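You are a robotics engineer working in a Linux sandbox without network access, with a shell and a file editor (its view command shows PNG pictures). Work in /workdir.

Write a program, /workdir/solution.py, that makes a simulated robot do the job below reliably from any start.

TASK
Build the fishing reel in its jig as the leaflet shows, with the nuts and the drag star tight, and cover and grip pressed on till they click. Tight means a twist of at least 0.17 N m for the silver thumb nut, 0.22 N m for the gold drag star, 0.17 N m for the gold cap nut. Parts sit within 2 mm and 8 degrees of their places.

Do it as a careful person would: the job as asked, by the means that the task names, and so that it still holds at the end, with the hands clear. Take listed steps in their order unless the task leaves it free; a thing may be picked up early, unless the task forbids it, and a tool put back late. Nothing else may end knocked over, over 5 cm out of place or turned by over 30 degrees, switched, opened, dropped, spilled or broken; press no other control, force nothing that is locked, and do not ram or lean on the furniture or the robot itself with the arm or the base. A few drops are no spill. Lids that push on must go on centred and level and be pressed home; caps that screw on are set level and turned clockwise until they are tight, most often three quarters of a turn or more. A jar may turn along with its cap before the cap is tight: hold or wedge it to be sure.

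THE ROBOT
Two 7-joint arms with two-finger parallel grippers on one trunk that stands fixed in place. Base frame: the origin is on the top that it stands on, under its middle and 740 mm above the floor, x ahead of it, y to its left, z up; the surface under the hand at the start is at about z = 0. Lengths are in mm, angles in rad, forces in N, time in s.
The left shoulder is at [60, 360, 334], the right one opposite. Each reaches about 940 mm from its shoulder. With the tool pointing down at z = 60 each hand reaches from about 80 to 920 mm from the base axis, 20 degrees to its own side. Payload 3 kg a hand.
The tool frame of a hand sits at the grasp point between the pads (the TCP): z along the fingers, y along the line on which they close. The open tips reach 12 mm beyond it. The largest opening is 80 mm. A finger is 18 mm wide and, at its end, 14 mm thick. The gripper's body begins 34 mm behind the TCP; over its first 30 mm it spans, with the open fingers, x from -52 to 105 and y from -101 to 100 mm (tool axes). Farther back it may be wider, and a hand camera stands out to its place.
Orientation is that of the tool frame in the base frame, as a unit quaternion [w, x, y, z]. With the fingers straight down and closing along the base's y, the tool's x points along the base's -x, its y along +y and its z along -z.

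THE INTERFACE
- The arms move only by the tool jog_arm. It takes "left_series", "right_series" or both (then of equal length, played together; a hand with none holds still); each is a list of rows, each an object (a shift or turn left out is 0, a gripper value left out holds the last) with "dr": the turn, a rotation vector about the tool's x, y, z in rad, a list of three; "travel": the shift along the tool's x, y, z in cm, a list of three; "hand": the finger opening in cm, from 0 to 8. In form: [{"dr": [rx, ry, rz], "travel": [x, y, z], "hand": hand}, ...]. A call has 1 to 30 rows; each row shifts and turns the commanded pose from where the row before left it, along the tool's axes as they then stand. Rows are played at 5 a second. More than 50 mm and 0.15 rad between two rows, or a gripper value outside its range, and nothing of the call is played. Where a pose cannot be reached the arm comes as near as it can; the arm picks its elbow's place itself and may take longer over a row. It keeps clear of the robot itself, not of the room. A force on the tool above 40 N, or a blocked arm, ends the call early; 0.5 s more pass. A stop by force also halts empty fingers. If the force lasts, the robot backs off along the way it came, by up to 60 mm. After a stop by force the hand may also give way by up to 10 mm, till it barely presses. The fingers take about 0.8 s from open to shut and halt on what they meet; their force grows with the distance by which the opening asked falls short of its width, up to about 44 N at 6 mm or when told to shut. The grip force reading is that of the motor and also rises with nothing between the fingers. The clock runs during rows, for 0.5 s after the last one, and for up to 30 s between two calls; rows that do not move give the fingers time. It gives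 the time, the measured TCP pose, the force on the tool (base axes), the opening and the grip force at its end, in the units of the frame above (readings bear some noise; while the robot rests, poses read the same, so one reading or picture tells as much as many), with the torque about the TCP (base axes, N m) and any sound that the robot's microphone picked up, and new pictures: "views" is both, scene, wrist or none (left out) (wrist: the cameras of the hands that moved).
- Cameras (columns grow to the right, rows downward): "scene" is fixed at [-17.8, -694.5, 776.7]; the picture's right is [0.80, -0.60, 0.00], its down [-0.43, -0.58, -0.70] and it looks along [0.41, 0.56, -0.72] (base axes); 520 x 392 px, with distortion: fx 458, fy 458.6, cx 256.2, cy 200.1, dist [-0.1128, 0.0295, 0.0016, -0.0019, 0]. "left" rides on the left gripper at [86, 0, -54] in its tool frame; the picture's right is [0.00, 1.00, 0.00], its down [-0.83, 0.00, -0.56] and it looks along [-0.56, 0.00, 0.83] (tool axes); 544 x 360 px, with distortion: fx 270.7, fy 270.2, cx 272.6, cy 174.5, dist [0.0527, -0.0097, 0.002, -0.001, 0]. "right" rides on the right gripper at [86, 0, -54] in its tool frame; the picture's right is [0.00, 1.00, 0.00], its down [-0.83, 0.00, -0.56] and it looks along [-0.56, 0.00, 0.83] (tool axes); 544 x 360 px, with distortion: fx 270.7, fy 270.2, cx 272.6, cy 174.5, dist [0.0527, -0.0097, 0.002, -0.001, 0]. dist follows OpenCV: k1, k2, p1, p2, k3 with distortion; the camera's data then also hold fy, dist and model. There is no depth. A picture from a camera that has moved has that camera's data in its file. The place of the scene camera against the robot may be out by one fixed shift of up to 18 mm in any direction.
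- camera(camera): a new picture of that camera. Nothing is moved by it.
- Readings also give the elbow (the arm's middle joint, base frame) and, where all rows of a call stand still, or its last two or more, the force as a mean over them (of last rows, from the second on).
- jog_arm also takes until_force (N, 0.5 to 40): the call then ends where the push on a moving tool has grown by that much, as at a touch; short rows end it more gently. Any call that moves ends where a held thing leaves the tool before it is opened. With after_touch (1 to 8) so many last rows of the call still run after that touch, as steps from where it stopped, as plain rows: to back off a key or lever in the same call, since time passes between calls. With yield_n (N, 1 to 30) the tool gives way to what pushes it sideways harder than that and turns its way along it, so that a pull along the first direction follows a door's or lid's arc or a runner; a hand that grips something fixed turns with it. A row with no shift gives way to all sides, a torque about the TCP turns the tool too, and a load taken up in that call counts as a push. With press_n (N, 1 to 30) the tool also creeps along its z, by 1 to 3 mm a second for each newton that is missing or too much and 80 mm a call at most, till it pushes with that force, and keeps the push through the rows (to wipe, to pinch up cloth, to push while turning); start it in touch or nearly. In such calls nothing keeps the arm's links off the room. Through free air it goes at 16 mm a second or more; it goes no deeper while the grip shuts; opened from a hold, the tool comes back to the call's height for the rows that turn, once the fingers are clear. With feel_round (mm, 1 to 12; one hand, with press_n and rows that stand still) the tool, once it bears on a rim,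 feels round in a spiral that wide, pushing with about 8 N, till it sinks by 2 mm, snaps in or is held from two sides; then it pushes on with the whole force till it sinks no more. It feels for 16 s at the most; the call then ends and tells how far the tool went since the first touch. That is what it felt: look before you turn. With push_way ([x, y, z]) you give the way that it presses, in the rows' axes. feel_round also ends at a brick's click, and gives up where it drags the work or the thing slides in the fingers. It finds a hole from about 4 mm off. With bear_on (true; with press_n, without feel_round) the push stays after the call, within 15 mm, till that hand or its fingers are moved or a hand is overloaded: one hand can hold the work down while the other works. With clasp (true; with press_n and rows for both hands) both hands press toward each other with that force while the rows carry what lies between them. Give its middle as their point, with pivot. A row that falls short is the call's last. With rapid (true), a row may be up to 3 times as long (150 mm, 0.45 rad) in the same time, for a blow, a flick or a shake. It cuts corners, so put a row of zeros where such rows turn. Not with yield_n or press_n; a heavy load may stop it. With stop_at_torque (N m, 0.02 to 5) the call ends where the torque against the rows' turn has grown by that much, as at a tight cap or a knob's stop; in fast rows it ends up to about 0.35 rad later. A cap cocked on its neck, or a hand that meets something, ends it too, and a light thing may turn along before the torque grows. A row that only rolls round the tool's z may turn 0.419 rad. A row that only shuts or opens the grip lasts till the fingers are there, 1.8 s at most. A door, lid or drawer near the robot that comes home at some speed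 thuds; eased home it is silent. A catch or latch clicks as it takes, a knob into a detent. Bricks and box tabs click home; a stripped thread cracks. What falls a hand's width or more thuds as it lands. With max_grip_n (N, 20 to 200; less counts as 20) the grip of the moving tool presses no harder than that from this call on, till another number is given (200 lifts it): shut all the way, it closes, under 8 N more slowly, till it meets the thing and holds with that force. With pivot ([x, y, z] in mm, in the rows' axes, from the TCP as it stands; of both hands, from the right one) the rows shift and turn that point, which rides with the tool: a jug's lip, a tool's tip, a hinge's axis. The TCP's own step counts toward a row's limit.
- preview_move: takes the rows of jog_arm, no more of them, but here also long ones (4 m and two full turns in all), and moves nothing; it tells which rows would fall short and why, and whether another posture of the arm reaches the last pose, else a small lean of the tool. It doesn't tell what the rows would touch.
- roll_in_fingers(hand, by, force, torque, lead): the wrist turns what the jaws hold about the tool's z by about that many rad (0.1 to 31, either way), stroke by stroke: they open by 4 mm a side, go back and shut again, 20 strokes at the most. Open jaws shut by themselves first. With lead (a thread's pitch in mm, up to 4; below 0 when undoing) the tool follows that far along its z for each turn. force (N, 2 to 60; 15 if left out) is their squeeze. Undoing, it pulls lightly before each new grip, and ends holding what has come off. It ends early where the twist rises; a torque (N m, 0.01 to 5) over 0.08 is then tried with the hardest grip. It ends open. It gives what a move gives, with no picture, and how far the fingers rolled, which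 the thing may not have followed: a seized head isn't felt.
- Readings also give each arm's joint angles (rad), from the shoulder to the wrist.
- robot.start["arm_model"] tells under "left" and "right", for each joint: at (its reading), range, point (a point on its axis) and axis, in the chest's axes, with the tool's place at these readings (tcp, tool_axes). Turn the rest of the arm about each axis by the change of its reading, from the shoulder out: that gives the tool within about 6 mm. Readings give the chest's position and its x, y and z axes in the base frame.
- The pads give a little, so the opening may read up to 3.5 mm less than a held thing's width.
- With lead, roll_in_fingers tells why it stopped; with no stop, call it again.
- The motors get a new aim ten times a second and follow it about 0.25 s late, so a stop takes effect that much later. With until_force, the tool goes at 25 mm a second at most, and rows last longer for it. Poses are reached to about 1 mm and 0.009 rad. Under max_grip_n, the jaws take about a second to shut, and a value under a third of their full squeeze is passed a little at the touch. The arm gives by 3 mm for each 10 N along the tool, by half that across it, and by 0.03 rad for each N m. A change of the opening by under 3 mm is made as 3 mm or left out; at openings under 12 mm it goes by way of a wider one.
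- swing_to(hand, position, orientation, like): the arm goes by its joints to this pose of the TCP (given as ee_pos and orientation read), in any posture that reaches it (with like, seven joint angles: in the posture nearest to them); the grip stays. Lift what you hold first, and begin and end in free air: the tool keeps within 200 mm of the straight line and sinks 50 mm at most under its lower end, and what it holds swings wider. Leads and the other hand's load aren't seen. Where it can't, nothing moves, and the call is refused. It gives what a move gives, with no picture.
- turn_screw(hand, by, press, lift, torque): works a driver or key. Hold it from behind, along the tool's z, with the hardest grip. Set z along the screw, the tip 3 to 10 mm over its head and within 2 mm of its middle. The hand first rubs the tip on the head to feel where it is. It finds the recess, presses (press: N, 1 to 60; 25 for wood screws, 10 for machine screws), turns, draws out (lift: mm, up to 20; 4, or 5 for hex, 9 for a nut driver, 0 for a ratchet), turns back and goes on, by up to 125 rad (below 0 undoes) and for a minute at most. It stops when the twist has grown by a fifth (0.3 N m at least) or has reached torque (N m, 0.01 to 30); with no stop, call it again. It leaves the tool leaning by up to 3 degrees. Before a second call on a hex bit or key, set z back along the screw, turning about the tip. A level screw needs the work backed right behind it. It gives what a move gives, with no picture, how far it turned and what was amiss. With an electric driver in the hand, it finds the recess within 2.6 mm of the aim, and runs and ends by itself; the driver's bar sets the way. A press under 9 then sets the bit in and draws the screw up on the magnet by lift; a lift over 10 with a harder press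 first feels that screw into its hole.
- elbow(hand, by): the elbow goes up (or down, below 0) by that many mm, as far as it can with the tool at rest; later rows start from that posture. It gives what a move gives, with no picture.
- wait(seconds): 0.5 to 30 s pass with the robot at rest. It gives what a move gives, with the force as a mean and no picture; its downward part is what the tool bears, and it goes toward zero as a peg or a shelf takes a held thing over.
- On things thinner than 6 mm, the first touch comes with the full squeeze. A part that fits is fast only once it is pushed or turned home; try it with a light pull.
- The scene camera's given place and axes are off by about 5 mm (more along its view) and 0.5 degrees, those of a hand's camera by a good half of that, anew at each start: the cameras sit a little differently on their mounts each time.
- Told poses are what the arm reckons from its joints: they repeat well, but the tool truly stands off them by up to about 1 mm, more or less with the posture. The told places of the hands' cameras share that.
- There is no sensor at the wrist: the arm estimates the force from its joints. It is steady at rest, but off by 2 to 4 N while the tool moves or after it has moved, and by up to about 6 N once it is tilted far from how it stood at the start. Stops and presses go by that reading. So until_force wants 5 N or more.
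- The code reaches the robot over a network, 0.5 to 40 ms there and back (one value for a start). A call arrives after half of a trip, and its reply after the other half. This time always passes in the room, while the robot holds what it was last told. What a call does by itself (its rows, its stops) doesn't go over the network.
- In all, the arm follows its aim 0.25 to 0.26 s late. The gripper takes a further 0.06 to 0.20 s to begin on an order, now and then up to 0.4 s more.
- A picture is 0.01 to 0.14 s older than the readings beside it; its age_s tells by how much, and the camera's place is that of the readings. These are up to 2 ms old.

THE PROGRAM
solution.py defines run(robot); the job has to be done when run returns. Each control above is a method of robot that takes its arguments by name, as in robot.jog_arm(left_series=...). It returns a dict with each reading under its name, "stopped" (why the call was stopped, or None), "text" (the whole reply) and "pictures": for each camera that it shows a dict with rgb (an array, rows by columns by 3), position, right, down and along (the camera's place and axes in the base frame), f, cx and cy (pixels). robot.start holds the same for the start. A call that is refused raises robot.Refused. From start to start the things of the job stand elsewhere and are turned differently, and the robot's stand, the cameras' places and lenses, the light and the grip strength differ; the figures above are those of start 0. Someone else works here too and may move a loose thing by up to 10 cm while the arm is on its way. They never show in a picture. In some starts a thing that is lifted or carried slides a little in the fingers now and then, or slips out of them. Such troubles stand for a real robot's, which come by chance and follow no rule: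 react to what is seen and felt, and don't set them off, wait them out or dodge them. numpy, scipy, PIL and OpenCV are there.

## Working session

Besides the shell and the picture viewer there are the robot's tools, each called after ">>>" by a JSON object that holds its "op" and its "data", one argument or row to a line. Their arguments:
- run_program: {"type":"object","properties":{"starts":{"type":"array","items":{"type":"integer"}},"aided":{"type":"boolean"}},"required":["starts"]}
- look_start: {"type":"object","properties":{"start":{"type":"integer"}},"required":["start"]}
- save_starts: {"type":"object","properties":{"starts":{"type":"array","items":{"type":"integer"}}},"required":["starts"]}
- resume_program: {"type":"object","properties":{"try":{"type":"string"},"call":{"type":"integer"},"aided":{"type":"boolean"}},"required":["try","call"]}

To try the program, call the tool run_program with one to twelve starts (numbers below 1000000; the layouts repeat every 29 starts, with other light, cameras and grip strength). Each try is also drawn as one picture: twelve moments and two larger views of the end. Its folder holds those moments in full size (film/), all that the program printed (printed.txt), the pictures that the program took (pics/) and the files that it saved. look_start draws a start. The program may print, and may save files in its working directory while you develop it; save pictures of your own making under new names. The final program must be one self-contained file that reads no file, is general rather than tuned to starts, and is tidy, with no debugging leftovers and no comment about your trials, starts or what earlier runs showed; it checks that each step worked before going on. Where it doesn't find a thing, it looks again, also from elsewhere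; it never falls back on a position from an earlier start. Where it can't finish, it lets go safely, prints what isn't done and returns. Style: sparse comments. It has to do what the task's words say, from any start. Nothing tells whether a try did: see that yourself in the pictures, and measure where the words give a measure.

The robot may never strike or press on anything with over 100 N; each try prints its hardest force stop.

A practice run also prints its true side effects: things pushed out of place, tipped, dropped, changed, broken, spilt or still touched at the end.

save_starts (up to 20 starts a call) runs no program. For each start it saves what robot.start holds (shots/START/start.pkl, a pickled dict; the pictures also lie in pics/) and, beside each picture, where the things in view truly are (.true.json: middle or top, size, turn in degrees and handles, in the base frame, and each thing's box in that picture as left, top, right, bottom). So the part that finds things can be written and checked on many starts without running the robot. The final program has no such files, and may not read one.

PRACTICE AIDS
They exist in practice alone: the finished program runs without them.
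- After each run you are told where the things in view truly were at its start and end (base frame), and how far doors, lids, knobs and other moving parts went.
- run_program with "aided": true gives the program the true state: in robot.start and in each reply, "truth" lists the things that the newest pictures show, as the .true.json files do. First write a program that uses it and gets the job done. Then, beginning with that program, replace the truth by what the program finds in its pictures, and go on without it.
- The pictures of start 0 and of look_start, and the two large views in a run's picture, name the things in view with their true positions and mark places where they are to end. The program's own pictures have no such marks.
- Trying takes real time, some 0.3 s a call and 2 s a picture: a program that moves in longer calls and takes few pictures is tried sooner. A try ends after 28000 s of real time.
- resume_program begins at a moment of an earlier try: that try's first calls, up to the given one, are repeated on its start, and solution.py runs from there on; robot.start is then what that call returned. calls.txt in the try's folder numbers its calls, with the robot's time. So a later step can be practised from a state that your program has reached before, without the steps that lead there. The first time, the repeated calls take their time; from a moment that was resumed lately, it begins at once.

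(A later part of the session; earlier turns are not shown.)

```bash
cd /workdir/dev; cat arm.py kin.py room.py hand.py
```

```text
CLUTTER, GENTLE = 110.0, 20


class Trouble(Exception):
    """A step did not go as planned."""


class Refusal(Trouble):
    """The robot turned a call down and did not move."""


class Cramped(Trouble):
    """There is no way to do it with the usual margins."""


class Arm:
    def __init__(self, robot, readings, hand, room):
        self.robot, self.readings, self.hand, self.room = robot, readings, hand, room
        self.side = 1 if hand == "left" else -1
        self.chain = Chain(readings["arm_model"][hand], np.array(readings["chest position"]), readings["chest axes"])
        self.aim = self.tool
        self.mount, self.white = np.eye(4), white_of(readings["pictures"][hand])
        room.trunk.append(Thing("arm base", pose(self.chain.point[0] * [1, 1, 0])))
        self.other = self.load = self.load_pose = self.load_seen = self.load_gap = self.load_down = None
        self.shut, self.clicks, self.shunned, self.daring = False, 0, [], 0
        rests = [pose([x, y * self.side, z], DOWN) for x, y, z in ((320, 360, 660), (390, 330, 380), (330, 40, 380))]
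        self.rests = self.chain.solve(np.array(rests), swivel=0.0)[0]
        self.home = self.rests[0]

    def read(self, name):
        return np.array(self.readings[f"{self.hand}_{name}"])

    @property
    def tool(self):
        return pose(self.read("ee_pos"), Rotation.from_quat(self.read("orientation"), scalar_first=True).as_matrix())

    @property
    def joints(self):
        return self.read("joint angles")

    @property
    def gap(self):
        return float(self.read("finger_gap"))

    @property
    def parked(self):
        return np.abs(self.joints - self.home).max() < 0.15

    def call(self, name, **arguments):
        try:
            reply = getattr(self.robot, name)(**arguments)
        except self.robot.Refused as refusal:
            raise Refusal(f"{name} was refused: {refusal}") from None
        self.readings.update(reply)
        self.clicks += any(sound in str(reply.get("heard")) for sound in ("snap", "click"))
        return reply

    def look(self):
        picture = self.call("camera", camera=self.hand)["pictures"][self.hand]
        view = View(picture, self.hand, self.tool, self.gap, self.mount, self.white)
        clouds = [apply(self.tool, cloud) for cloud in finger_clouds(self.gap)] + [apply(self.other.tool, BODY_CORNERS)]
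        for arm, count in ((self, 13), (self.other, 19)):
            _, balls, radii = link_balls(arm.chain, arm.joints)
            clouds += [ball + radius * OUTLOOKS[::5] for ball, radius in zip(balls[0, 1:count], radii[1:])]
        for cloud in clouds:
            view.cover(view.bare, cloud, 3)
        return view

    def path(self, goals, step, twist):
        poses = [self.aim]
        for goal in goals:
            at = poses[-1]
            shift, rot = goal[:3, 3] - at[:3, 3], rotvec(at[:3, :3].T @ goal[:3, :3])
            n = int(max(1, np.ceil(np.linalg.norm(shift) / step - 0.01), np.ceil(np.linalg.norm(rot) / twist)))
            share = np.arange(1, n + 1)[:, None] / n
            poses += list(pose(at[:3, 3] + share * shift, at[:3, :3] @ turn(share * rot)))
        return np.array(poses)

    def jog(self, *goals, step=30.0, twist=0.14, **options):
        """Straight moves through the goals; the reply tells whether they were stopped."""
        poses = self.path(goals, step, twist)
        frames = poses @ pose(options.get("pivot", (0, 0, 0)))
        rows = [{"dr": rotvec(move[:3, :3]).tolist(), "travel": (move[:3, 3] / 10).tolist()} for move in inv(frames[:-1]) @ frames[1:]]
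        for i in range(0, len(rows), 30):
            reply = self.call("jog_arm", **{f"{self.hand}_series": rows[i:i + 30]}, **options)
            short = "out of reach" in reply["text"]
            if reply["stopped"] or short:
                poses = self.path(goals, 0.2, 0.003)
                poses = poses[[np.linalg.norm((poses - self.tool)[:, :3] * [60, 60, 60, 1], axis=(1, 2)).argmin()]]
                break
        self.aim = poses[-1]
        if short or "measured" in (reply["stopped"] or "") or np.linalg.norm((self.aim - self.tool)[:3, 3]) > 15:
            self.aim = self.tool
        self.mind_load()
        return reply

    def move(self, *goals, **options):
        reply = self.jog(*goals, **options)
        if reply["stopped"] or np.linalg.norm(self.tool[:3, 3] - goals[-1][:3, 3]) > 4:
            raise Trouble(f"the {self.hand} arm did not get through: {reply['stopped'] or 'out of reach'}")

    def grip(self, gap, force=GENTLE):
        self.call("jog_arm", **{f"{self.hand}_series": [{"hand": float(np.clip(gap, 0, 80)) / 10}]}, max_grip_n=force)
        self.shut = gap == 0

    @property
    def lost_load(self):
        return bool(self.load) and self.gap < self.load_gap - 2

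    def mind_load(self):
        if self.lost_load:
            raise Trouble(f"the {self.load.kind} slipped out")

    def link_room(self, q, beside):
        """Distance of the arm from the walls and tall things, and from where the robot would stop it for its own sake."""
        tools, balls, radii = link_balls(self.chain, q)
        moving, size, tall = balls[:, 6:], radii[6:], self.room.points([self.load])
        room = np.minimum(self.room.wall_distance(moving) - np.repeat([22, 7], [7, 6]) + self.daring / 2, moving[..., 2] - 15)
        room = np.minimum(room, cKDTree(tall[tall[:, 2] > 40]).query(moving, distance_upper_bound=150)[0]) - size
        far_tool, far, far_radii = link_balls(self.other.chain, beside)
        far = np.vstack([far[0], apply(far_tool[0], np.array([[0, -65, -70], [0, 65, -70], [85, 0, -65], [0, 0, -20]]))])
        far_radii = np.r_[far_radii, 58, 58, 32, 55]
        own = [(np.linalg.norm(balls[:, 13:, None] - balls[:, None, :7], axis=3) - radii[13:, None] - radii[:7]).min(2) - 30,
               (np.linalg.norm(moving[:, :, None] - far, axis=3) - size[:, None] - far_radii).min(2) - 15,
               hand_distance(into_tools(tools, balls[:, :11]), self.gap) - radii[:11] - np.repeat([22, 0], [3, 8]),
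               hand_distance(into_tools(tools, far), self.gap) - far_radii - 26]
        return np.minimum(room.min(1), np.hstack(own).min(1) + self.daring)

    def postures(self, goals, swivels=(0.0, 0.6, -0.6, 1.2, -1.2)):
        """A posture for each tool pose, and its cost (infinite where there is none)."""
        best, cost = np.zeros((len(goals), 7)), np.full(len(goals), np.inf)
        for swivel in swivels:
            todo = np.flatnonzero(cost > 0.3 + abs(swivel) / 2)
            if not len(todo):
                break
            q, slack = self.chain.solve(goals[todo], swivel=swivel)
            room = self.link_room(q, self.other.home)
            new = abs(swivel) / 2 + 6 * np.maximum(0, 0.25 - slack) + np.maximum(0, 25 - room) / 12
            new += np.maximum(0, 300 - np.linalg.norm((goals[todo, :3, 3] - self.chain.point[0])[:, :2], axis=1)) / 50
            new += sum(8 * (np.abs(q - bad)[:, :6].max(1) < 0.3) for bad in self.shunned)
            new[(slack < 0.04) | (room < 2)] = np.inf
            better = new < cost[todo]
            best[todo[better]], cost[todo[better]] = q[better], new[better]
        return best, cost

    def tool_room(self, tools):
        """Distance of the hand and its load from the things on the bench."""
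        points = self.room.points([self.load])
        room = np.minimum(*self.room.hand_room(tools, self.gap, points))
        if self.load:
            held = from_tools(tools @ self.load_pose, self.load.shape.shell[::3])
            room = np.minimum(room, cKDTree(points).query(held, distance_upper_bound=30)[0].min(1) - 2)
            room = np.minimum(room, np.minimum(held[..., 2] - self.room.floor(held, 3), self.room.wall_distance(held)).min(1))
        return room

    def free_room(self, q, beside):
        return np.minimum(self.tool_room(self.chain.forward(q)[0]), self.link_room(q, beside) + 8)

    def waypoints(self, q, count):
        """Postures above and behind this one, and so many random ones round it."""
        tool = self.chain.forward(q)[0][0]
        out = unit((tool[:3, 3] - self.chain.point[0]) * [1, 1, 0])
        shifts = [up * Z + far * out for up, far in product((50, 130, 230), (-50, 0, 60, 140))]
        shifts += [-50 * tool[:3, 2], -130 * tool[:3, 2], *RANDOM.normal(40 * Z, 50, (count, 3))]
        found, slack = self.chain.solve(shifted(tool, np.array(shifts)), q, rounds=25)
        bent = q + (self.rests[1] - q) * RANDOM.random((count, 1)) * 0.6 + RANDOM.normal(0, 0.3, (count, 7))
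        return np.vstack([found[slack > 0.03], bent[self.chain.slack(bent).min(1) > 0.1]])

    def route(self, goal):
        """Postures between which the arm can swing clear of everything, ending with the goal."""
        for count, margin in ((0, 15), (30, 15), (60, 10)):
            nodes = np.vstack([self.joints, goal, self.rests, self.waypoints(self.joints, count), self.waypoints(goal, count)])
            room = self.free_room(nodes, self.other.joints)
            keep = (room > margin - 3) | (np.arange(len(nodes)) < 2)
            path = self.connect(nodes[keep], room[keep] - 3, margin)
            if path:
                return nodes[keep][path[1:]]
        raise Cramped(f"the {self.hand} arm has no free way")

    def connect(self, nodes, room, margin):
        """The shortest free chain of nodes from the first to the second; only close to a node may it be as tight as there."""
        tools = self.chain.forward(nodes)[0]
        lowest = from_tools(tools @ self.load_pose, self.load.shape.corners)[..., 2].min(1) if self.load else np.inf
        depth = np.clip(CLUTTER - np.minimum(tools[:, 2, 3] - 15, lowest), 0, 30)
        across = np.linalg.norm(tools[:, None, :2, 3] - tools[:, :2, 3], axis=2)
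        length, checked = np.linalg.norm(nodes[:, None] - nodes, axis=2) + 0.6 + across * (depth[:, None] + depth) / 2500, set()
        for _ in range(250):
            total, before = dijkstra(length, indices=0, return_predecessors=True)
            if np.isinf(total[1]):
                break
            path = [1]
            while path[0]:
                path.insert(0, before[path[0]])
            for a, b in set(zip(path, path[1:])) - checked:
                n = int(4 + np.linalg.norm(tools[a, :3, 3] - tools[b, :3, 3]) / 12 + np.abs(nodes[a] - nodes[b]).max() * 10)
                need = np.minimum(((np.arange(n)[:, None] * [1, -1] + [0, n - 1]) * 1.5 + room[[a, b]]).min(1), margin)
                if (self.free_room(np.linspace(nodes[a], nodes[b], n), self.other.joints) < need).any():
                    length[a, b] = length[b, a] = 0
                else:
                    checked.add((a, b))
            if checked.issuperset(zip(path, path[1:])):
                return path
        return None

    def travel(self, q, tool=None):
        """Swing to the posture; one that cannot be got to is shunned from then on."""
        self.shunned.append(q)
        if not any(self.follow(self.route(q), tool) for _ in range(4)):
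            raise Trouble(f"the {self.hand} arm does not keep to its way")
        self.shunned.pop()

    def follow(self, nodes, tool):
        """Go through the postures in short swings; False if the robot bends the arm otherwise on the way."""
        stops = [self.joints]
        for node in nodes:
            stops += list(np.linspace(stops[-1], node, int(np.abs(node - stops[-1])[:6].max() / 0.9) + 2)[1:])
        for last, stop in zip(stops, stops[1:]):
            if np.abs(np.subtract(*link_balls(self.chain, [self.joints, last])[1])).max() > 40:
                return False
            way = self.chain.forward(np.linspace(self.joints, stop, 6)[1:])[0]
            if tool is not None and stop is stops[-1]:
                way[-1] = tool
            try:
                self.swing(way[-1], stop)
            except Refusal:
                self.move(*way)
        return True

    def swing(self, goal, q):
        reply = self.call("swing_to", hand=self.hand, position=goal[:3, 3].tolist(), like=q.tolist(),
                          orientation=Rotation.from_matrix(goal[:3, :3]).as_quat(scalar_first=True).tolist())
        self.aim = self.tool if reply["stopped"] else goal
        if reply["stopped"]:
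            raise Trouble(f"the {self.hand} arm was stopped: {reply['stopped']}")
        self.mind_load()

    def park(self):
        if not self.parked:
            self.travel(self.home)
class Chain:
    """Kinematics of one arm, for batches of postures."""

    def __init__(self, model, chest_pos, chest_axes):
        axes = np.array(chest_axes, float)
        self.at = np.array(model["at"])
        self.low, self.high = np.array(model["range"]).T
        self.point = np.array(model["point"]) @ axes + chest_pos
        self.axis = unit(np.array(model["axis"]) @ axes)
        self.tool = pose(np.array(model["tcp"]) @ axes + chest_pos, (np.array(model["tool_axes"]) @ axes).T)

    def forward(self, q):
        """Tool poses, and the place and axis of each joint."""
        q = np.atleast_2d(q)
        rot, shift = np.tile(np.eye(3), (len(q), 1, 1)), np.zeros((len(q), 3))
        points, axes = [], []
        for j in range(7):
            points.append(rot @ self.point[j] + shift)
            axes.append(rot @ self.axis[j])
            k, a = skew(self.axis[j]), (q[:, j] - self.at[j])[:, None, None]
            rot = rot @ (np.eye(3) + np.sin(a) * k + (1 - np.cos(a)) * (k @ k))
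            shift = points[-1] - rot @ self.point[j]
        tool = np.tile(np.eye(4), (len(q), 1, 1))
        tool[:, :3, :3] = rot @ self.tool[:3, :3]
        tool[:, :3, 3] = rot @ self.tool[:3, 3] + shift
        return tool, np.stack(points, 1), np.stack(axes, 1)

    def slack(self, q):
        return np.minimum(q - self.low, self.high - q)

    def rolled(self, q, angles):
        """Postures with the hand turned about its own z, and the wrist's distance from its stops."""
        q = q + np.outer(angles, np.eye(7)[6]) * np.sign(self.axis[6] @ self.tool[:3, 2])
        return q, self.slack(q)[:, 6]

    def solve(self, goals, seed=None, swivel=None, rounds=45):
        """Postures for tool poses and their distance from the joint stops (below 0: out of reach)."""
        goals = np.reshape(goals, (-1, 4, 4))
        q = self.guess(goals, swivel) if seed is None else np.array(np.broadcast_to(seed, (len(goals), 7)))
        for i in range(rounds):
            tool, points, axes = self.forward(q)
            miss = np.hstack([(goals[:, :3, 3] - tool[:, :3, 3]) / 300, rotvec(goals[:, :3, :3] @ tool[:, :3, :3].mT)])
            jac = np.concatenate([np.cross(axes, tool[:, None, :3, 3] - points) / 300, axes], 2).mT
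            ease = np.clip(self.slack(q) / 0.25, 0.02, 1)[:, :, None]
            inverse = ease * jac.mT @ np.linalg.inv(jac @ (ease * jac.mT) + 1e-4 * np.eye(6))
            wish = np.zeros_like(q)
            if i < rounds - 6:
                wish = 0.5 * (np.exp((self.low - q) / 0.2) - np.exp((q - self.high) / 0.2))
                if swivel is not None:
                    wish[:, 2] += 0.3 * (swivel - q[:, 2])
            step = wish + (inverse @ (miss - (jac @ wish[..., None])[..., 0])[..., None])[..., 0]
            step /= np.maximum(1, np.abs(step).max(1, keepdims=True) / 0.35)
            q = np.clip(q + step, self.low, self.high)
        return q, np.where(np.linalg.norm(miss, axis=1) < 0.002, self.slack(q).min(1), -1)

    def guess(self, goals, swivel):
        reach = goals[:, :3, 3] - 200 * goals[:, :3, 2] - self.point[0]
        q = np.tile([0, -0.2, 0, 2.3, 0, 1.1, 0.0], (len(goals), 1))
        q[:, 0] = np.arctan2(reach[:, 1], np.maximum(reach[:, 0], 30)) * self.axis[0, 2] - 0.8 * swivel
        q[:, 2] = swivel
        tool, _, axes = self.forward(q)
        x, want = tool[:, :3, 0], goals[:, :3, 0]
        roll = np.arctan2((np.cross(x, want) * axes[:, 6]).sum(1), (x * want).sum(1))
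        middle = (self.low[6] + self.high[6]) / 2
        q[:, 6] = np.clip(middle + wrap(roll - middle), self.low[6] + 0.1, self.high[6] - 0.1)
        return q
def within(points, cloud, margin):
    """Those of the points that lie in the box round the cloud."""
    for axis in (2, 1, 0):
        points = points[(points[:, axis] > cloud[..., axis].min() - margin) & (points[:, axis] < cloud[..., axis].max() + margin)]
    return points


class Thing:
    def __init__(self, kind, place, score=0.0):
        self.kind, self.shape, self.pose, self.score = kind, shape_of(kind), place, score

    @property
    def middle(self):
        return apply(self.pose, self.shape.middle)

    @property
    def points(self):
        return apply(self.pose, self.shape.shell)

    def touches(self, other):
        return (np.linalg.norm(self.middle - other.middle) < self.shape.radius + other.shape.radius + 3
                and cKDTree(other.points).query(self.points[::2], distance_upper_bound=3.5)[0].min() < 3.5)

    def lies_in(self, other):
        """Whether a good part of this body lies within the other's outline."""
        if np.linalg.norm(self.middle - other.middle) > 90:
            return False
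        points, facets = apply(inv(other.pose) @ self.pose, self.shape.skin[::5]), other.shape.facets
        return (points @ facets[:, :3].T + facets[:, 3] < 3).all(1).mean() > 0.3


class Assembly:
    """Things that sit on each other, as one shape for the fit of edges."""

    def __init__(self, things, place):
        self.members, self.outlooks = [(thing.shape, inv(place) @ thing.pose) for thing in things], []
        self.point = np.vstack([apply(own, shape.point) for shape, own in self.members])
        self.tangent = np.vstack([shape.tangent @ own[:3, :3].T for shape, own in self.members])
        self.length, self.middle = np.hstack([shape.length for shape, _ in self.members]), np.zeros(3)

    def seen_edges(self, eye):
        for earlier, index in self.outlooks:
            if np.linalg.norm(eye - earlier) < 20:
                return index, None
        starts = np.cumsum([0] + [len(shape.point) for shape, _ in self.members])
        index = np.hstack([start + shape.seen_edges(apply(inv(own), eye))[0] for start, (shape, own) in zip(starts, self.members)])
        for start, end, (shape, own) in zip(starts, starts[1:], self.members):
            points = self.point[index] + 1.5 * unit(eye - self.point[index])
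            index = index[(index >= start) & (index < end) | ~shape.hides(apply(inv(own), points), apply(inv(own), eye))]
        self.outlooks.append((eye, index))
        return index, None


class Room:
    """What is known to stand on the bench."""

    def __init__(self):
        self.jig = self.leaflet = None
        self.trunk, self.boards, self.parts, self.built = [Thing("post", pose()), Thing("pole", pose())], [], [], []
        self.mat, self.voids = np.array([[0.0, -500], [630, 590]]), []

    def things(self, without=()):
        return [t for t in (self.jig, self.leaflet, *self.trunk, *self.boards, *self.parts, *self.built)
                if t and t not in without]

    def fitted(self, kind):
        return next(thing for thing in self.built if thing.kind == kind)

    def remove(self, thing):
        for group in (self.parts, self.built):
            group[:] = [t for t in group if t is not thing]

    def seats(self, kind):
        board, spots = SEATS.get(kind, (0, []))
        return apply(self.boards[board].pose, np.reshape(spots, (-1, 3)))

    def floor(self, points, margin=0.0):
        """Height of the flat top under each point."""
        height = np.zeros(points.shape[:-1])
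        for slab in filter(None, (*self.boards, self.jig)):
            (dx, dy, top), local = slab.shape.clouds[0].max(0), np.abs(apply(inv(slab.pose), points))
            height = np.maximum(height, top * ((local[..., 0] < dx + margin) & (local[..., 1] < dy + margin)))
        return height

    def plain_floor(self, thing, same):
        """The height on which a thing must rest squarely, if it has nothing to lean on."""
        for seat in self.seats(thing.kind):
            if np.linalg.norm(thing.middle - thing.shape.middle - seat) < 3.5:
                return None if any(thing.touches(t) for t in self.parts if t is not same) else seat[2]
        heights = np.r_[self.floor(thing.points, 2), self.floor(thing.points, -2)]
        if np.ptp(heights) == 0 and not any(thing.touches(t) for t in self.things([same])):
            return heights[0]

    def wall_distance(self, points):
        return np.minimum(self.mat[1, 0] - points[..., 0], self.mat[1, 1] - points[..., 1])

    def on_bench(self, points):
        return ((points[..., :2] > self.mat[0]) & (points[..., :2] < self.mat[1])).all(-1)

    def points(self, without=()):
        """The surfaces to keep clear of; the leaflet's place is known only roughly."""
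        clouds = [thing.points for thing in self.things([self.leaflet, *without])]
        if self.leaflet:
            clouds.append(apply(self.leaflet.pose, self.leaflet.shape.shell * [1, 1.03, 1.04] - 10 * X))
        return np.vstack(clouds)

    def hand_room(self, tools, gap, points, cap=20.0):
        """For each tool pose: the hand's distance from things and walls, and its height over the flat tops."""
        room, over = np.full((2, len(tools)), cap)
        for boxes, corners, spare in ((BODY_BOXES, BODY_CORNERS, 1), (FINGER_BOXES, np.vstack(finger_clouds(gap)), 0)):
            corners = from_tools(tools, corners)
            over = np.minimum(over, (corners[..., 2] - self.floor(corners, 2)).min(1) - spare)
            room = np.minimum(room, self.wall_distance(corners).min(1) - 5)
            around = within(points, corners, cap)
            for i in range(0, len(tools) if len(around) else 0, 16):
                near = within(around, corners[i:i + 16], cap)
                if len(near):
                    near = into_tools(tools[i:i + 16], near[::2] if spare and len(near) > 600 else near)
                    if not spare:
                        near[..., 1] = np.abs(near[..., 1]) - gap / 2
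                    room[i:i + 16] = np.minimum(room[i:i + 16], box_distance(near, boxes).min(1) - spare)
        return room, over
CAMERA, CAMERA_AXIS = np.array([86.0, 0, -54]), unit(np.array([-0.563, 0, 0.826]))

# Boxes in the tool frame: middle, half sizes, pitch. A finger's y counts from its pad.
BODY_BOXES = [((0, 0, -44), (18.5, 103, 10), 0), ((0, 0, -65), (21, 104, 11), 0), ((0, 0, -97), (25, 104, 21), 0),
              ((-40, 0, -64), (13, 16.5, 19), 0), ((93, 0, -67), (13, 13, 13), -0.6), ((55, 0, -86), (33, 5, 5), -0.35),
              ((0, 22, -143), (46, 70, 28), 0)]
FINGER_BOXES = [((0, 7.8, 2.1), (9.2, 7.8, 10.1), 0), ((0, 15, -14), (10, 7, 6), 0), ((0, 19, -27), (10.5, 7, 7), 0)]
CORNERS = np.argwhere(np.ones((2, 2, 2))) * 2.0 - 1
BODY_CORNERS = np.vstack([CORNERS * half @ turn(Y * pitch).T + middle for middle, half, pitch in BODY_BOXES])


def box_distance(points, boxes):
    least = np.full(points.shape[:-1], np.inf, np.float32)
    for middle, half, pitch in boxes:
        x, y, z = (points[..., i] - np.float32(middle[i]) for i in range(3))
        if pitch:
            c, s = np.float32([np.cos(pitch), np.sin(pitch)])
            x, z = c * x - s * z, s * x + c * z
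        x, y, z = (np.abs(v) - np.float32(h) for v, h in zip((x, y, z), half))
        outside = np.sqrt(np.maximum(x, 0) ** 2 + np.maximum(y, 0) ** 2 + np.maximum(z, 0) ** 2)
        least = np.minimum(least, outside + np.minimum(np.maximum(np.maximum(x, y), z), 0))
    return least


def hand_distance(points, gap):
    """Distance of points in the tool frame from the hand."""
    beside = points.copy()
    beside[..., 1] = np.abs(points[..., 1]) - gap / 2
    return np.minimum(box_distance(points, BODY_BOXES), box_distance(beside, FINGER_BOXES))


def finger_clouds(gap):
    return [(CORNERS * half + middle + Y * gap / 2) * [1, side, 1] for middle, half, _ in FINGER_BOXES for side in (1, -1)]


def into_tools(tools, points):
    return ((points - tools[:, None, :3, 3]) @ tools[:, :3, :3]).astype(np.float32)


def from_tools(tools, points):
    return points @ tools[:, :3, :3].mT + tools[:, None, :3, 3]


def link_balls(chain, q):
    """The arm as balls: the first 6 stand with the base, then come upper arm, elbow, forearm and wrist."""
    tool, p, a = chain.forward(q)
    shoulder, elbow, wrist = p[:, 0], p[:, 3], p[:, 4]
    foot, bend = shoulder * [1, 1, 0], wrist + unit(a[:, 4]) * ((elbow - wrist) * a[:, 4]).sum(1, keepdims=True)
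    balls = [(foot + [-10, 0, 30], 88), (foot + Z * 100, 75), (foot + Z * 175, 62), (foot + Z * 250, 68),
             (shoulder + 65 * a[:, 1], 66), (shoulder - 65 * a[:, 1], 66)]
    balls += [(shoulder + t * (p[:, 2] - shoulder), 64) for t in (0.35, 0.6, 0.85)]
    balls += [(elbow + s * a[:, 3], 62) for s in (-50, 50)]
    balls += [(wrist + t * (bend - wrist) - s * np.sign(shoulder[:, 1:2]) * a[:, 5], radius)
              for t, s, radius in ((0.9, 0, 60), (0.7, 0, 60), (0.5, 30, 70), (0.27, 65, 58), (0, 78, 58), (0, 5, 56))]
    balls += [(tool[:, :3, 3] - d * tool[:, :3, 2], 48) for d in (185, 240)]
    return tool, np.stack([b[0] for b in balls], 1), np.array([b[1] for b in balls], float)


def view_poses(target, distances, slopes, headings):
    """Tool poses whose camera looks at the target, sloping from the vertical."""
    tools = []
    for distance, slope, heading in product(distances, slopes, headings):
        rot = turn(Z * deg(heading)) @ turn(Y * (np.arcsin(-CAMERA_AXIS[0]) - deg(slope))) @ DOWN
        tools.append(pose(target - rot @ (CAMERA + distance * CAMERA_AXIS), rot))
    return np.array(tools)
```

```bash
cd /workdir/dev; cat work.py; cat /tmp/rp.py /tmp/t132.py
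```

```text
class Fitting:
    """One step of the leaflet, and how far it has got."""

    def __init__(self, step, bench):
        self.step, self.kind, self.bench, self.room = step, step.kind, bench, bench.room
        self.planner = Planner(bench.arms, self.room)
        self.host = self.room.fitted(step.host)
        self.depth = step.entry - step.seat
        self.part = self.plan = self.twin = self.left_at = None
        self.fast, self.regrasps, self.regrips, self.patience = False, 0, 0, 24
        self.doubts, self.room.voids = [], []
        for arm in bench.arms:
            arm.shunned, arm.clicks, arm.daring = [], 0, 0

    @property
    def seat(self):
        at = apply(self.host.pose, np.array([*self.step.at, self.step.entry - self.host.pose[2, 3]]))
        return pose([*at[:2], self.step.seat]) @ spin(yaw_of(self.host.pose))

    def complete(self):
        trouble = None
        while self.patience > 0:
            self.patience -= 1
            try:
                if trouble:
                    self.recover()
                trouble = None
                if self.left_at is None:
                    self.fetch()
                elif self.verify():
                    return
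            except Trouble as cause:
                log("TROUBLE", cause)  #D
                print(f"Fitting the {self.kind}: {cause}. Trying again.")
                trouble = cause
                for arm in self.bench.arms:
                    arm.daring = min(arm.daring + 7 * isinstance(cause, Cramped), 14)
        self.recover()
        raise trouble or Trouble(f"the {self.kind} does not go into its place")

    def recover(self):
        """Get the hands empty and clear."""
        for arm in self.bench.arms:
            arm.call("wait", seconds=1.0)
            part, slipped = arm.load, arm.lost_load
            if slipped or (arm.shut and not part):
                arm.let_go(0)
            arm.withdraw()
            if slipped and self.left_at is None:
                self.bench.missing.append(part.kind)
                self.bench.look_round(arm.tool[:3, 3])
            elif arm.load:
                self.left_at = None
                self.set_down(arm)

    def fetch(self):
        """Bring the part to its place, or else to one where it can be taken better."""
        loose = [part for part in self.room.parts if part.kind == self.kind]
        if not loose:
            self.patience -= 3
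            if self.step.seat >= DECK:
                self.bench.search_deck(self.kind, self.seat)
            return self.bench.search(self.kind)
        part = self.part = self.part if self.part in loose else loose[0]
        views = self.bench.inspect(part)
        if not views:
            self.bench.look_round(part.middle)
            return self.room.voids.append(part.middle)
        for view in views: note(view, "inspect", [part])  #D
        t0 = time.process_time()  #D
        plan, direct = self.choose(part)
        if not plan or not direct and self.regrasps and part.pose[2, :3] @ usual_down(self.kind) < -0.99:
            for other in self.hindrances(part):
                seen = self.bench.inspect(other)
                shift = seen and self.rest_plan(other)
                log("hindrance", other.kind, other.middle, bool(shift))  #D
                if shift:
                    part, plan, views = other, shift, seen
                    break
        if not plan:
            raise Cramped(f"the {self.kind} cannot be taken hold of")
        log("plan", part.kind, part.middle, np.degrees(tilt_of(part.pose)), off_truth(part), direct, plan.cost, plan.arm.hand, "drop", plan.drop, "hold", plan.hold[:3, 3], "lean", np.degrees(np.arcsin(plan.hold[2, 0])), "cpu", time.process_time() - t0)  #D
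        self.pick(part, plan, views)
        if direct:
            self.plan, self.twin = plan, inv(self.seat) @ plan.goal
            self.mount()
        else:
            self.set_down(plan.arm)

    def choose(self, part):
        """A plan, and whether it ends on the reel. What must go on level is taken there only from a level rest."""
        screw = self.step.finish == "screw"
        if tilt_of(part.pose) < 0.05 or self.regrasps > 2 or not (screw or self.kind == "head plate"):
            goals = self.seat @ twins(self.kind, 36 if screw else None)
            roll = (2 if self.kind in SPINS else 1.2) * STROKE * screw
            plan = self.planner.plan(part, goals, self.step.lean, self.step.drop, self.depth + 20, roll, 9 + 3 * self.regrasps)
            if plan:
                return plan, True
        return self.rest_plan(part), False

    def rest_plan(self, part):
        for down in downs_of(part):
            goals, prices = self.planner.rest_goals(part, down)
            plan = len(goals) and self.planner.plan(part, goals, drop=3, prices=prices)
            if plan:
                return plan

    def hindrances(self, part):
        """The loose parts that lie where the hand would go if the bench were clear, the worst first."""
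        others, self.room.parts = [p for p in self.room.parts if p is not part], [part]
        plan, direct = self.choose(part)
        self.room.parts += others
        if not plan:
            return []
        tools = np.array([plan.pick, shifted(plan.goal @ plan.hold, Z * plan.drop)][:1 + direct])
        room = {other: self.room.hand_room(tools, plan.gap, other.points)[0].min() for other in others}
        return sorted([other for other in others if room[other] < 4], key=room.get)

    def pick(self, part, plan, earlier):
        arm, part.pose = plan.arm, plan.pick @ inv(plan.hold)
        arm.grip(plan.gap)
        views = self.bench.stereo(arm, shifted(plan.pick, Z * HOVER), plan.pick_joints, part.middle, [part])
        before, (fit, shown) = self.bench.shown(part, earlier)[0], self.bench.shown(part, views[-1:])
        doubted = sum(np.linalg.norm(part.middle - place) < 5 for place in self.doubts)
        log("  there?", before, fit, shown, vanished(part, views[-1:]), doubted)  #D
        if shown > 0.3 and doubted < int(fit < 0.5 * before) + vanished(part, views[-1:]):
            note(views[-1], "moved", [part])  #D
            self.doubts.append(part.middle)
            raise Trouble(f"the {part.kind} seems to have been moved")
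        self.bench.review(views, part)
        self.bench.shown(part, earlier + views)
        before = part.middle  #D
        settle(part, earlier + views, self.room, [0.8] * len(earlier) + [0.08] * len(views))
        log("  pick shift", part.middle - before, "tilt", np.degrees(tilt_of(part.pose)), off_truth(part), "q", quality(part, views), [sharpness(part.shape, part.pose, [v]) for v in earlier + views])  #D
        for view in views: note(view, "pick", [part])  #D
        arm.shunned.append(plan.pick_joints)
        arm.take(part, plan.hold, plan.width)
        arm.shunned.pop()
        arm.move(shifted(arm.aim, Z * HOVER), step=12)
        arm.withdraw()

    def set_down(self, arm):
        part, (goal, q) = arm.load, self.planner.put_down(arm)
        arm.hover_over(goal @ inv(arm.load_pose), q, 25)
        arm.has_slid(arm.look())
        tool, height = goal @ inv(arm.load_pose), arm.aim[2, 3]
        arm.move(pose([*tool[:2, 3], height], tool[:3, :3]), shifted(tool, Z * 10), until_force=12)
        under_tips = self.room.hand_room(tool[None], arm.gap, self.room.points())[1][0]
        arm.jog(shifted(tool, -Z * min(2, under_tips - 0.5)), step=2, until_force=6)
        log("  set down", goal[:3, 3], arm.tool[2, 3] - tool[2, 3])  #D
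        part.pose, self.regrasps = goal, self.regrasps + 1
        self.room.parts.append(part)
        arm.let_go(height)

    def find_host(self, host, views, stiffness=0.7):
        """Fit the reel to these pictures: it has some play in its jig, and turns a little when a thread is tightened."""
        room, arm = self.room, self.plan.arm
        group = [host] if host.kind == "crank" else room.built
        body = [thing for thing in group if thing is host or thing is not self.part and thing.kind not in ("star", "crank")]
        before = host.pose  #D
        for view in views:
            held = [Thing(self.kind, view.tool @ arm.load_pose)] if arm.load else []
            view.screen(held + [thing for thing in room.built if thing.middle[2] > host.pose[2, 3] and thing not in body])
        shape, place = Assembly(body, host.pose), host.pose
        spread, reaches = (1, 1, 0.5, 0.001, 0.001, 0.03), (3, 2, 1.5, 1.5)
        if host.kind == "tail plate":
            jig = refine(room.jig.shape, room.jig.pose, views, (1, 1, 0.5, 0.001, 0.001, 0.003), reaches, 0.08)
            place, room.jig.pose = jig @ inv(room.jig.pose) @ place, jig
        fits = [refine(shape, place @ spin(deg(angle)), views, spread, reaches, 0.08) for angle in (0, -3, 3, -6, 6)]
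        marks = [sharpness(shape, fit, views) - stiffness * abs(yaw_of(fit @ inv(place))) for fit in fits]
        if max(marks) < 0.14:
            self.patience -= 6
            raise Trouble("the reel does not stand in its jig as it should")
        change = refine(shape, fits[np.argmax(marks)], views, spread, reaches[2:], 0.08) @ inv(host.pose)
        for thing in group:
            thing.pose = change @ thing.pose
        log("  host", host.kind, host.pose[:3, 3] - before[:3, 3], np.degrees(rotvec(host.pose[:3, :3] @ before[:3, :3].T)), marks, "yaw", np.degrees(yaw_of(host.pose)), off_truth(host))  #D
        for view in views: note(view, "host", body)  #D

    def mount(self):
        arm, clear = self.plan.arm, self.depth + self.step.clear
        hover, q = arm.lowest_hover(self.seat @ self.twin @ inv(arm.load_pose), self.plan.place_joints, clear + 17)
        views = self.bench.stereo(arm, hover, q, self.seat[:3, 3] + Z * self.depth, [self.host, self.room.jig])
        self.left_at, self.fast = clear, False
        arm.has_slid(views[-1])
        self.find_host(self.host, views)
        for _ in range(3):
            tool = self.seat @ self.twin @ inv(arm.load_pose)
            over = pose([*tool[:2, 3], max(arm.aim[2, 3], tool[2, 3] + clear)], tool[:3, :3])
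            arm.move(over, shifted(tool, Z * clear), step=5, until_force=10)
            if not arm.has_slid(arm.look()):
                break
        self.insert()

    def insert(self):
        """Lower the held part onto its seat, feeling for the way in where it bears on a rim, and make it fast."""
        arm, finish, part = self.plan.arm, self.step.finish, self.part
        tool, clear = self.seat @ self.twin @ inv(arm.load_pose), self.depth + self.step.clear
        release = 0 if finish else max(self.plan.drop, 3)
        inside = tool[2, 3] + max(self.depth - 1.5, release + 1.5)
        for _ in range(4):
            arm.lower(tool[2, 3] + release)
            if arm.tool[2, 3] + (finish == "screw" and arm.pushed_back()) < inside or not arm.feel(tool[:2, 3]):
                break
        log("  inserted", arm.tool[:3, 3] - tool[:3, 3], "drop", self.plan.drop, "inside", inside - tool[2, 3])  #D
        if arm.tool[2, 3] > inside + 2.5 * (finish == "screw"):
            raise Trouble(f"the {self.kind} does not go in")
        *aside, self.left_at = (arm.tool - tool)[:3, 3]
        arm.load, part.pose, self.fast = None, shifted(self.seat @ self.twin, np.array([*aside, 0])), False
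        self.room.built.append(part)
        self.fast = arm.screw(part, self.plan.hold, self.plan.width) if finish == "screw" else not finish
        arm.let_go(tool[2, 3] + clear + 17)
        if finish == "click":
            arm.press(self.seat[:3, 3] + Z * part.shape.high[2], 24 * (self.kind == "cover"))
            self.fast = arm.clicks > 0

    def locate(self, views):
        """Where close pictures show the part on its seat or over it, and whether it is over it."""
        part, arm = self.part, self.plan.arm
        self.room.remove(part)
        part.pose = self.seat
        self.room.built.append(part)
        for slope in (50, 35):
            views += self.bench.scout.look_at(part.middle, 160, views, slope, None if len(views) > 1 else [arm], [part])
        if not views:
            raise Trouble(f"the {self.kind} cannot be looked at")
        views = views[-2:]
        self.find_host(self.host, views, 0.1 if self.step.finish == "screw" else 0.7)
        part.pose = self.seat
        self.bench.shown(part, views)
        turns = spin(deg(np.arange(0, 72, 3) if self.kind == "star" else np.zeros(1)))
        places = shifted(part.pose @ turns, np.arange(0, min(self.left_at + 12, self.depth + 8), 1.5)[:, None, None] * Z)
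        evidence, most, shown = tally(part.shape, places.reshape(-1, 4, 4), views).reshape(3, len(places), -1)
        scores = evidence / np.maximum(most, 1) * np.minimum(shown, 1)
        places, tilt = places[np.arange(len(places)), scores.argmax(1)], 0.06 if self.kind == "crank" else 0.02
        fits = [refine(part.shape, places[k], views, (0.7, 0.7, 0.5, tilt, tilt, 0.03), (3, 2, 1.5))
                for k in (0, *(2 + np.argsort(-scores.max(1)[2:])[:4]))]
        fits = fits[:1] + [fit for fit in fits[1:] if fit[2, 3] > self.step.seat + 3]
        marks = np.array([likeness(self.kind, fit, views) for fit in fits])
        best = (marks - 0.05 * (np.arange(len(fits)) > 0)).argmax()
        log("  check", [f[2, 3] - self.step.seat for f in fits], marks, best, fits[best][:3, 3] - self.seat[:3, 3], "true", off_truth(Thing(self.kind, fits[best])))  #D
        for view in views: note(view, "check", [Thing(self.kind, fits[best])])  #D
        proud = self.step.finish == "screw" and fits[best][2, 3] > self.step.seat + 1
        return fits[best] if marks[best] > 0.33 else None, best > 0 or proud

    def verify(self):
        """Whether the part is home; if it is not, go on with it from where it is."""
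        part, views = self.part, []
        place, hanging = self.locate(views)
        if place is None:
            place, hanging = self.locate(views)
        if place is None:
            self.left_at = None
            if self.strayed() or not self.fast:
                return False
            self.bench.keep(part, self.room.built)
            place, hanging = part.pose, False
        out_of_reach = place[2, 3] - self.step.seat < self.plan.drop - 1 or self.regrips > 2
        if (self.fast and out_of_reach) if hanging else (self.fast or not self.step.finish):
            if self.kind in ("star", "crank"):
                part.pose = pose(self.seat[:3, 3]) @ spin(yaw_of(place))
            if self.kind == "head plate":
                self.room.built[-1] = Thing("frame", part.pose)
            return True
        self.regrip(place)
        return False

    def strayed(self):
        """Count the part as missing; whether it then turns up near the reel."""
        self.bench.lose(self.part)
        self.room.voids.append(self.part.middle)
        known = list(self.room.parts)
        self.bench.look_round(self.part.middle)
        return any(self.bench.inspect(part) for part in list(self.room.parts) if part.kind == self.kind and part not in known)

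    def regrip(self, place):
        arm, part, self.regrips = self.plan.arm, self.part, self.regrips + 1
        if self.kind == "star":
            self.twin = spin(-(yaw_of(self.seat @ self.twin @ inv(place)) % STROKE)) @ self.twin
        part.pose = shifted(self.seat @ self.twin, place[:3, 3] - self.seat[:3, 3])
        arm.grip(self.plan.width + 7)
        arm.hover_over(part.pose @ self.plan.hold, self.plan.place_joints, 35)
        arm.take(part, self.plan.hold, self.plan.width)
        self.insert()

    def crank_angle(self):
        """By how much close pictures show the crank to point past the foot."""
        crank, frame, views = self.host, self.room.fitted("frame"), []
        for slope in (25, 40):
            views += self.bench.scout.look_at(crank.middle, 160, views, slope, without=[crank])
        if not views:
            raise Trouble("the crank cannot be looked at")
        for host in (frame, crank):
            self.find_host(host, views, 0.1)
        self.part.pose = self.seat
        log("SQUARE frame", np.degrees(yaw_of(frame.pose)), "rel", np.degrees(yaw_of(crank.pose @ inv(frame.pose))), (inv(frame.pose) @ self.seat)[:2, 3], reel_truth())  #D
        return yaw_of(crank.pose @ inv(frame.pose))

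    def turn_crank(self, angle):
        """Turn the reel by its crank as far as the jig lets it, and the crank on by the angle."""
        crank, frame, holds = self.host, self.room.fitted("frame"), pose([31, 0, 13]) @ spin(deg(ACROSS)) @ pose(rot=DOWN)
        options = [(arm, *option) for arm in self.bench.arms
                   for option in zip(holds, *self.planner.reach(arm, crank.pose @ holds, HOVER))]
        arm, hold, q, cost = min(options, key=lambda option: option[-1])
        if np.isinf(cost):
            raise Cramped("the crank cannot be taken hold of")
        play = np.sign(angle) * JIG_PLAY - yaw_of(frame.pose @ inv(self.room.jig.pose))
        at_stop = frame.pose @ spin(play) @ inv(frame.pose) @ crank.pose
        arm.grip(26)
        arm.hover_over(crank.pose @ hold, q, 35)
        arm.come_to_grip(crank.kind, crank.pose @ hold, 18, 44)
        arm.jog(at_stop @ hold, at_stop @ spin(angle) @ hold, twist=0.015)
        arm.let_go(arm.aim[2, 3] + HOVER)

    def square_crank(self):
        """The cap drags the crank through its play on the shaft, which takes the grip off its place: ease it back."""
        way, spring = 0, deg(2)
        for _ in range(6):
            try:
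                askew = self.crank_angle()
                if abs(askew) < deg(1):
                    return
                way, spring = 0, np.clip(spring - way * askew, 0, deg(6))
                self.turn_crank(-askew - np.sign(askew) * spring)
                way = -np.sign(askew)
            except Trouble:
                self.recover()
        raise Trouble("the crank does not come into line")


def make_bench(robot):
    room, readings = Room(), dict(robot.start)
    left, right = (Hand(robot, readings, hand, room) for hand in ("left", "right"))
    left.other, right.other = right, left
    return Bench([left, right], room)


def retire(arm):
    """Let go of anything that is still held, as low as possible, and take the hand away."""
    with suppress(Trouble):
        if arm.load:
            arm.lower(15)
    with suppress(Trouble):
        if arm.load or arm.shut:
            arm.let_go(0)
        arm.withdraw()
        arm.park()


def run(robot):
    bench, todo = make_bench(robot), list(STEPS)
    try:
        bench.learn()
        while todo:
            fitting = Fitting(todo[0], bench)
            fitting.complete()
            todo.pop(0)
        fitting.square_crank()
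        print("The reel is built.")
    except Exception as trouble:
        print(f"Stopped: {trouble}. Not done: {', '.join(step.kind for step in todo) or 'lining up the crank'}.")
    for arm in bench.arms:
        retire(arm)
# rebuild the room from the pictures of an unaided run
src=open('/tmp/t61.py').read().split("if __name__")[0]; exec(src)
camT=pose(CAMERA,np.c_[Y,np.cross(CAMERA_AXIS,Y),CAMERA_AXIS])
class Rec:
    def __init__(s,run):
        s.run=run; F=sorted([f for f in glob.glob(f'/workdir/runs/{run}/pics/*.png') if not os.path.basename(f).startswith('000')],key=lambda f:int(os.path.basename(f).split('_')[0]))
        s.L=[l.split() for l in open(f'/workdir/runs/{run}/calls.txt')]; s.C=[int(l[0]) for l in s.L if l[3]=='camera']; s.P=dict(zip(s.C,F))
        s.M={h:np.eye(4) for h in('left','right')}; s.W={h:white_of(s.pic(f'/workdir/runs/{run}/pics/000_{h}.png')) for h in s.M}
        st=first('037_start58'); s.bench=bench_of(object(),st); room=s.room=s.bench.room; room.parts=[]; s.bench.missing=LARGE+SMALL; f=f'/tmp/rp_{run}.pkl'
        if not os.path.exists(f):
            ov=[s.view(n) for n in s.C[:4]]
            room.jig=find_fixture("jig", range(150, 480, 12), range(-250, 350, 12), (0, 30, 60), ov)
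            for k in (4,9): print(calibrate(room.jig,[s.view(n) for n in s.C[k:k+5]]))
            s.bench.find_fixtures(ov)
            pickle.dump((room.jig.pose,s.M,[b.pose for b in room.boards],room.leaflet.pose,room.mat),open(f,'wb'))
        room.jig.pose,MM,B,room.leaflet.pose,room.mat=pickle.load(open(f,'rb'))
        for b,p in zip(room.boards,B): b.pose=p
        for h in MM: s.M[h][:]=MM[h]
        room.built=[Thing('tail plate',room.jig.pose)]
    def pic(s,f):
        j=json.load(open(f[:-3]+'json')); j['rgb']=cv2.imread(f)[...,::-1].copy(); return j
    def view(s,n,gap=80):
        f=s.P[n]; h='left' if 'left' in f else 'right'; p=s.pic(f); v=View(p,h,None,gap,s.M[h],s.W[h]); v.tool=v.told@inv(camT); v.s=p; v.n=n; v.rec=dict(notes=[])
        clouds=[apply(v.tool,c) for c in finger_clouds(gap)]; arm=s.bench.arms[h=='right']
        for a,q,count in ((arm,arm.chain.solve(v.tool[None],swivel=0.)[0],13),(arm.other,arm.other.home,19)):
            _,balls,radii=link_balls(a.chain,q); clouds+=[ball+radius*OUTLOOKS[::5] for ball,radius in zip(balls[0,1:count],radii[1:])]
        for c in clouds: v.cover(v.bare,c,3)
        return v
def draw(v,things,sc=1,col=(255,0,255)):
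    im=cv2.resize(v.rgb,None,fx=sc,fy=sc,interpolation=cv2.INTER_CUBIC)
    for t in things:
        i=t.shape.seen_edges(apply(inv(t.pose),v.eye))[0]; P=apply(t.pose,t.shape.point[i]); P=P[apply(inv(v.frame),P)[:,2]>5]
        for x,y in np.round((v.project(P)+.5)*sc-.5).astype(int):
            if 0<=x<im.shape[1] and 0<=y<im.shape[0]: im[y,x]=col
    return im
def crop(v,things,at,r=70,sc=3):
    x,y=np.clip(v.project(np.array(at,float)),r,v.size-r).astype(int); im=np.ascontiguousarray(draw(v,things,sc)[(y-r)*sc:(y+r)*sc,(x-r)*sc:(x+r)*sc]); cv2.putText(im,str(v.n),(4,16),0,.6,(255,255,0),1); return im
def mosaic(ims,c=4):
    ims=list(ims); ims+=[0*ims[0]]*(-len(ims)%c); cv2.imwrite('/tmp/m.png',np.vstack([np.hstack(ims[i:i+c]) for i in range(0,len(ims),c)])[...,::-1])
exec(open('/tmp/rp.py').read())
R=Rec('040_start24'); room=R.room; bench=R.bench
room.parts=[Thing(k,p) for k,p in pickle.load(open('/tmp/p24.pkl','rb'))]
def build(room,step):
    for sp in STEPS[:step]:
        host=next(t for t in room.built if t.kind==sp.host); p=[p for p in room.parts if p.kind==sp.kind][:1]
        for x in p: room.remove(x)
        at=apply(host.pose,np.array([*sp.at,0])); room.built.append(Thing('frame' if sp.kind=='head plate' else sp.kind,pose([*at[:2],sp.seat])@spin(yaw_of(host.pose))))
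build(room,7); nut=next(p for p in room.parts if p.kind=='nut'); print(nut.middle); arm=bench.arms[1]; pl=Planner(bench.arms,room)
if __name__=='__main__':
  others=room.points([nut]); others=others[np.linalg.norm(others-nut.middle,axis=1)<260]
  far=link_balls(arm.other.chain,arm.other.home); 
  for side in (0,8,-8,15,-15):
    G=lattice(np.arange(0,360,5),np.arange(-45,46,5),[-6,0,6],[15,20]).reshape(-1,4)
    T=nut.pose@spin(deg(G[:,0]))@pose(Z*9,turn(Y*deg(G[:,1:2]))@turn(X*deg(side)))@pose(G[:,2:3]*X+(G[:,3:]-9)*Z,DOWN)
    d=(hand_distance(into_tools(T,far[1][0]),32)-far[2]).min(1); k=d>5; G,T,d=G[k],T[k],d[k]
    c=pl.pick_costs(T,25,nut,others)[0]; k=np.isfinite(c); G,T,d,c=G[k],T[k],d[k],c[k]
    best=np.full(len(T),-99.)
    for sw in (0,.6,-.6):
        q,s=arm.chain.solve(T,swivel=sw); best=np.maximum(best,np.where(s>.04,arm.link_room(q,arm.other.home),-99))
    print('side',side,len(T),[(best>x).sum() for x in (2,-5,-12)])
    for i in np.argsort(-best)[:4]: print('  ',G[i],np.degrees(np.arctan2(T[i,1,0],T[i,0,0])).round(),d[i].round(1),c[i].round(1),best[i].round(1))
```

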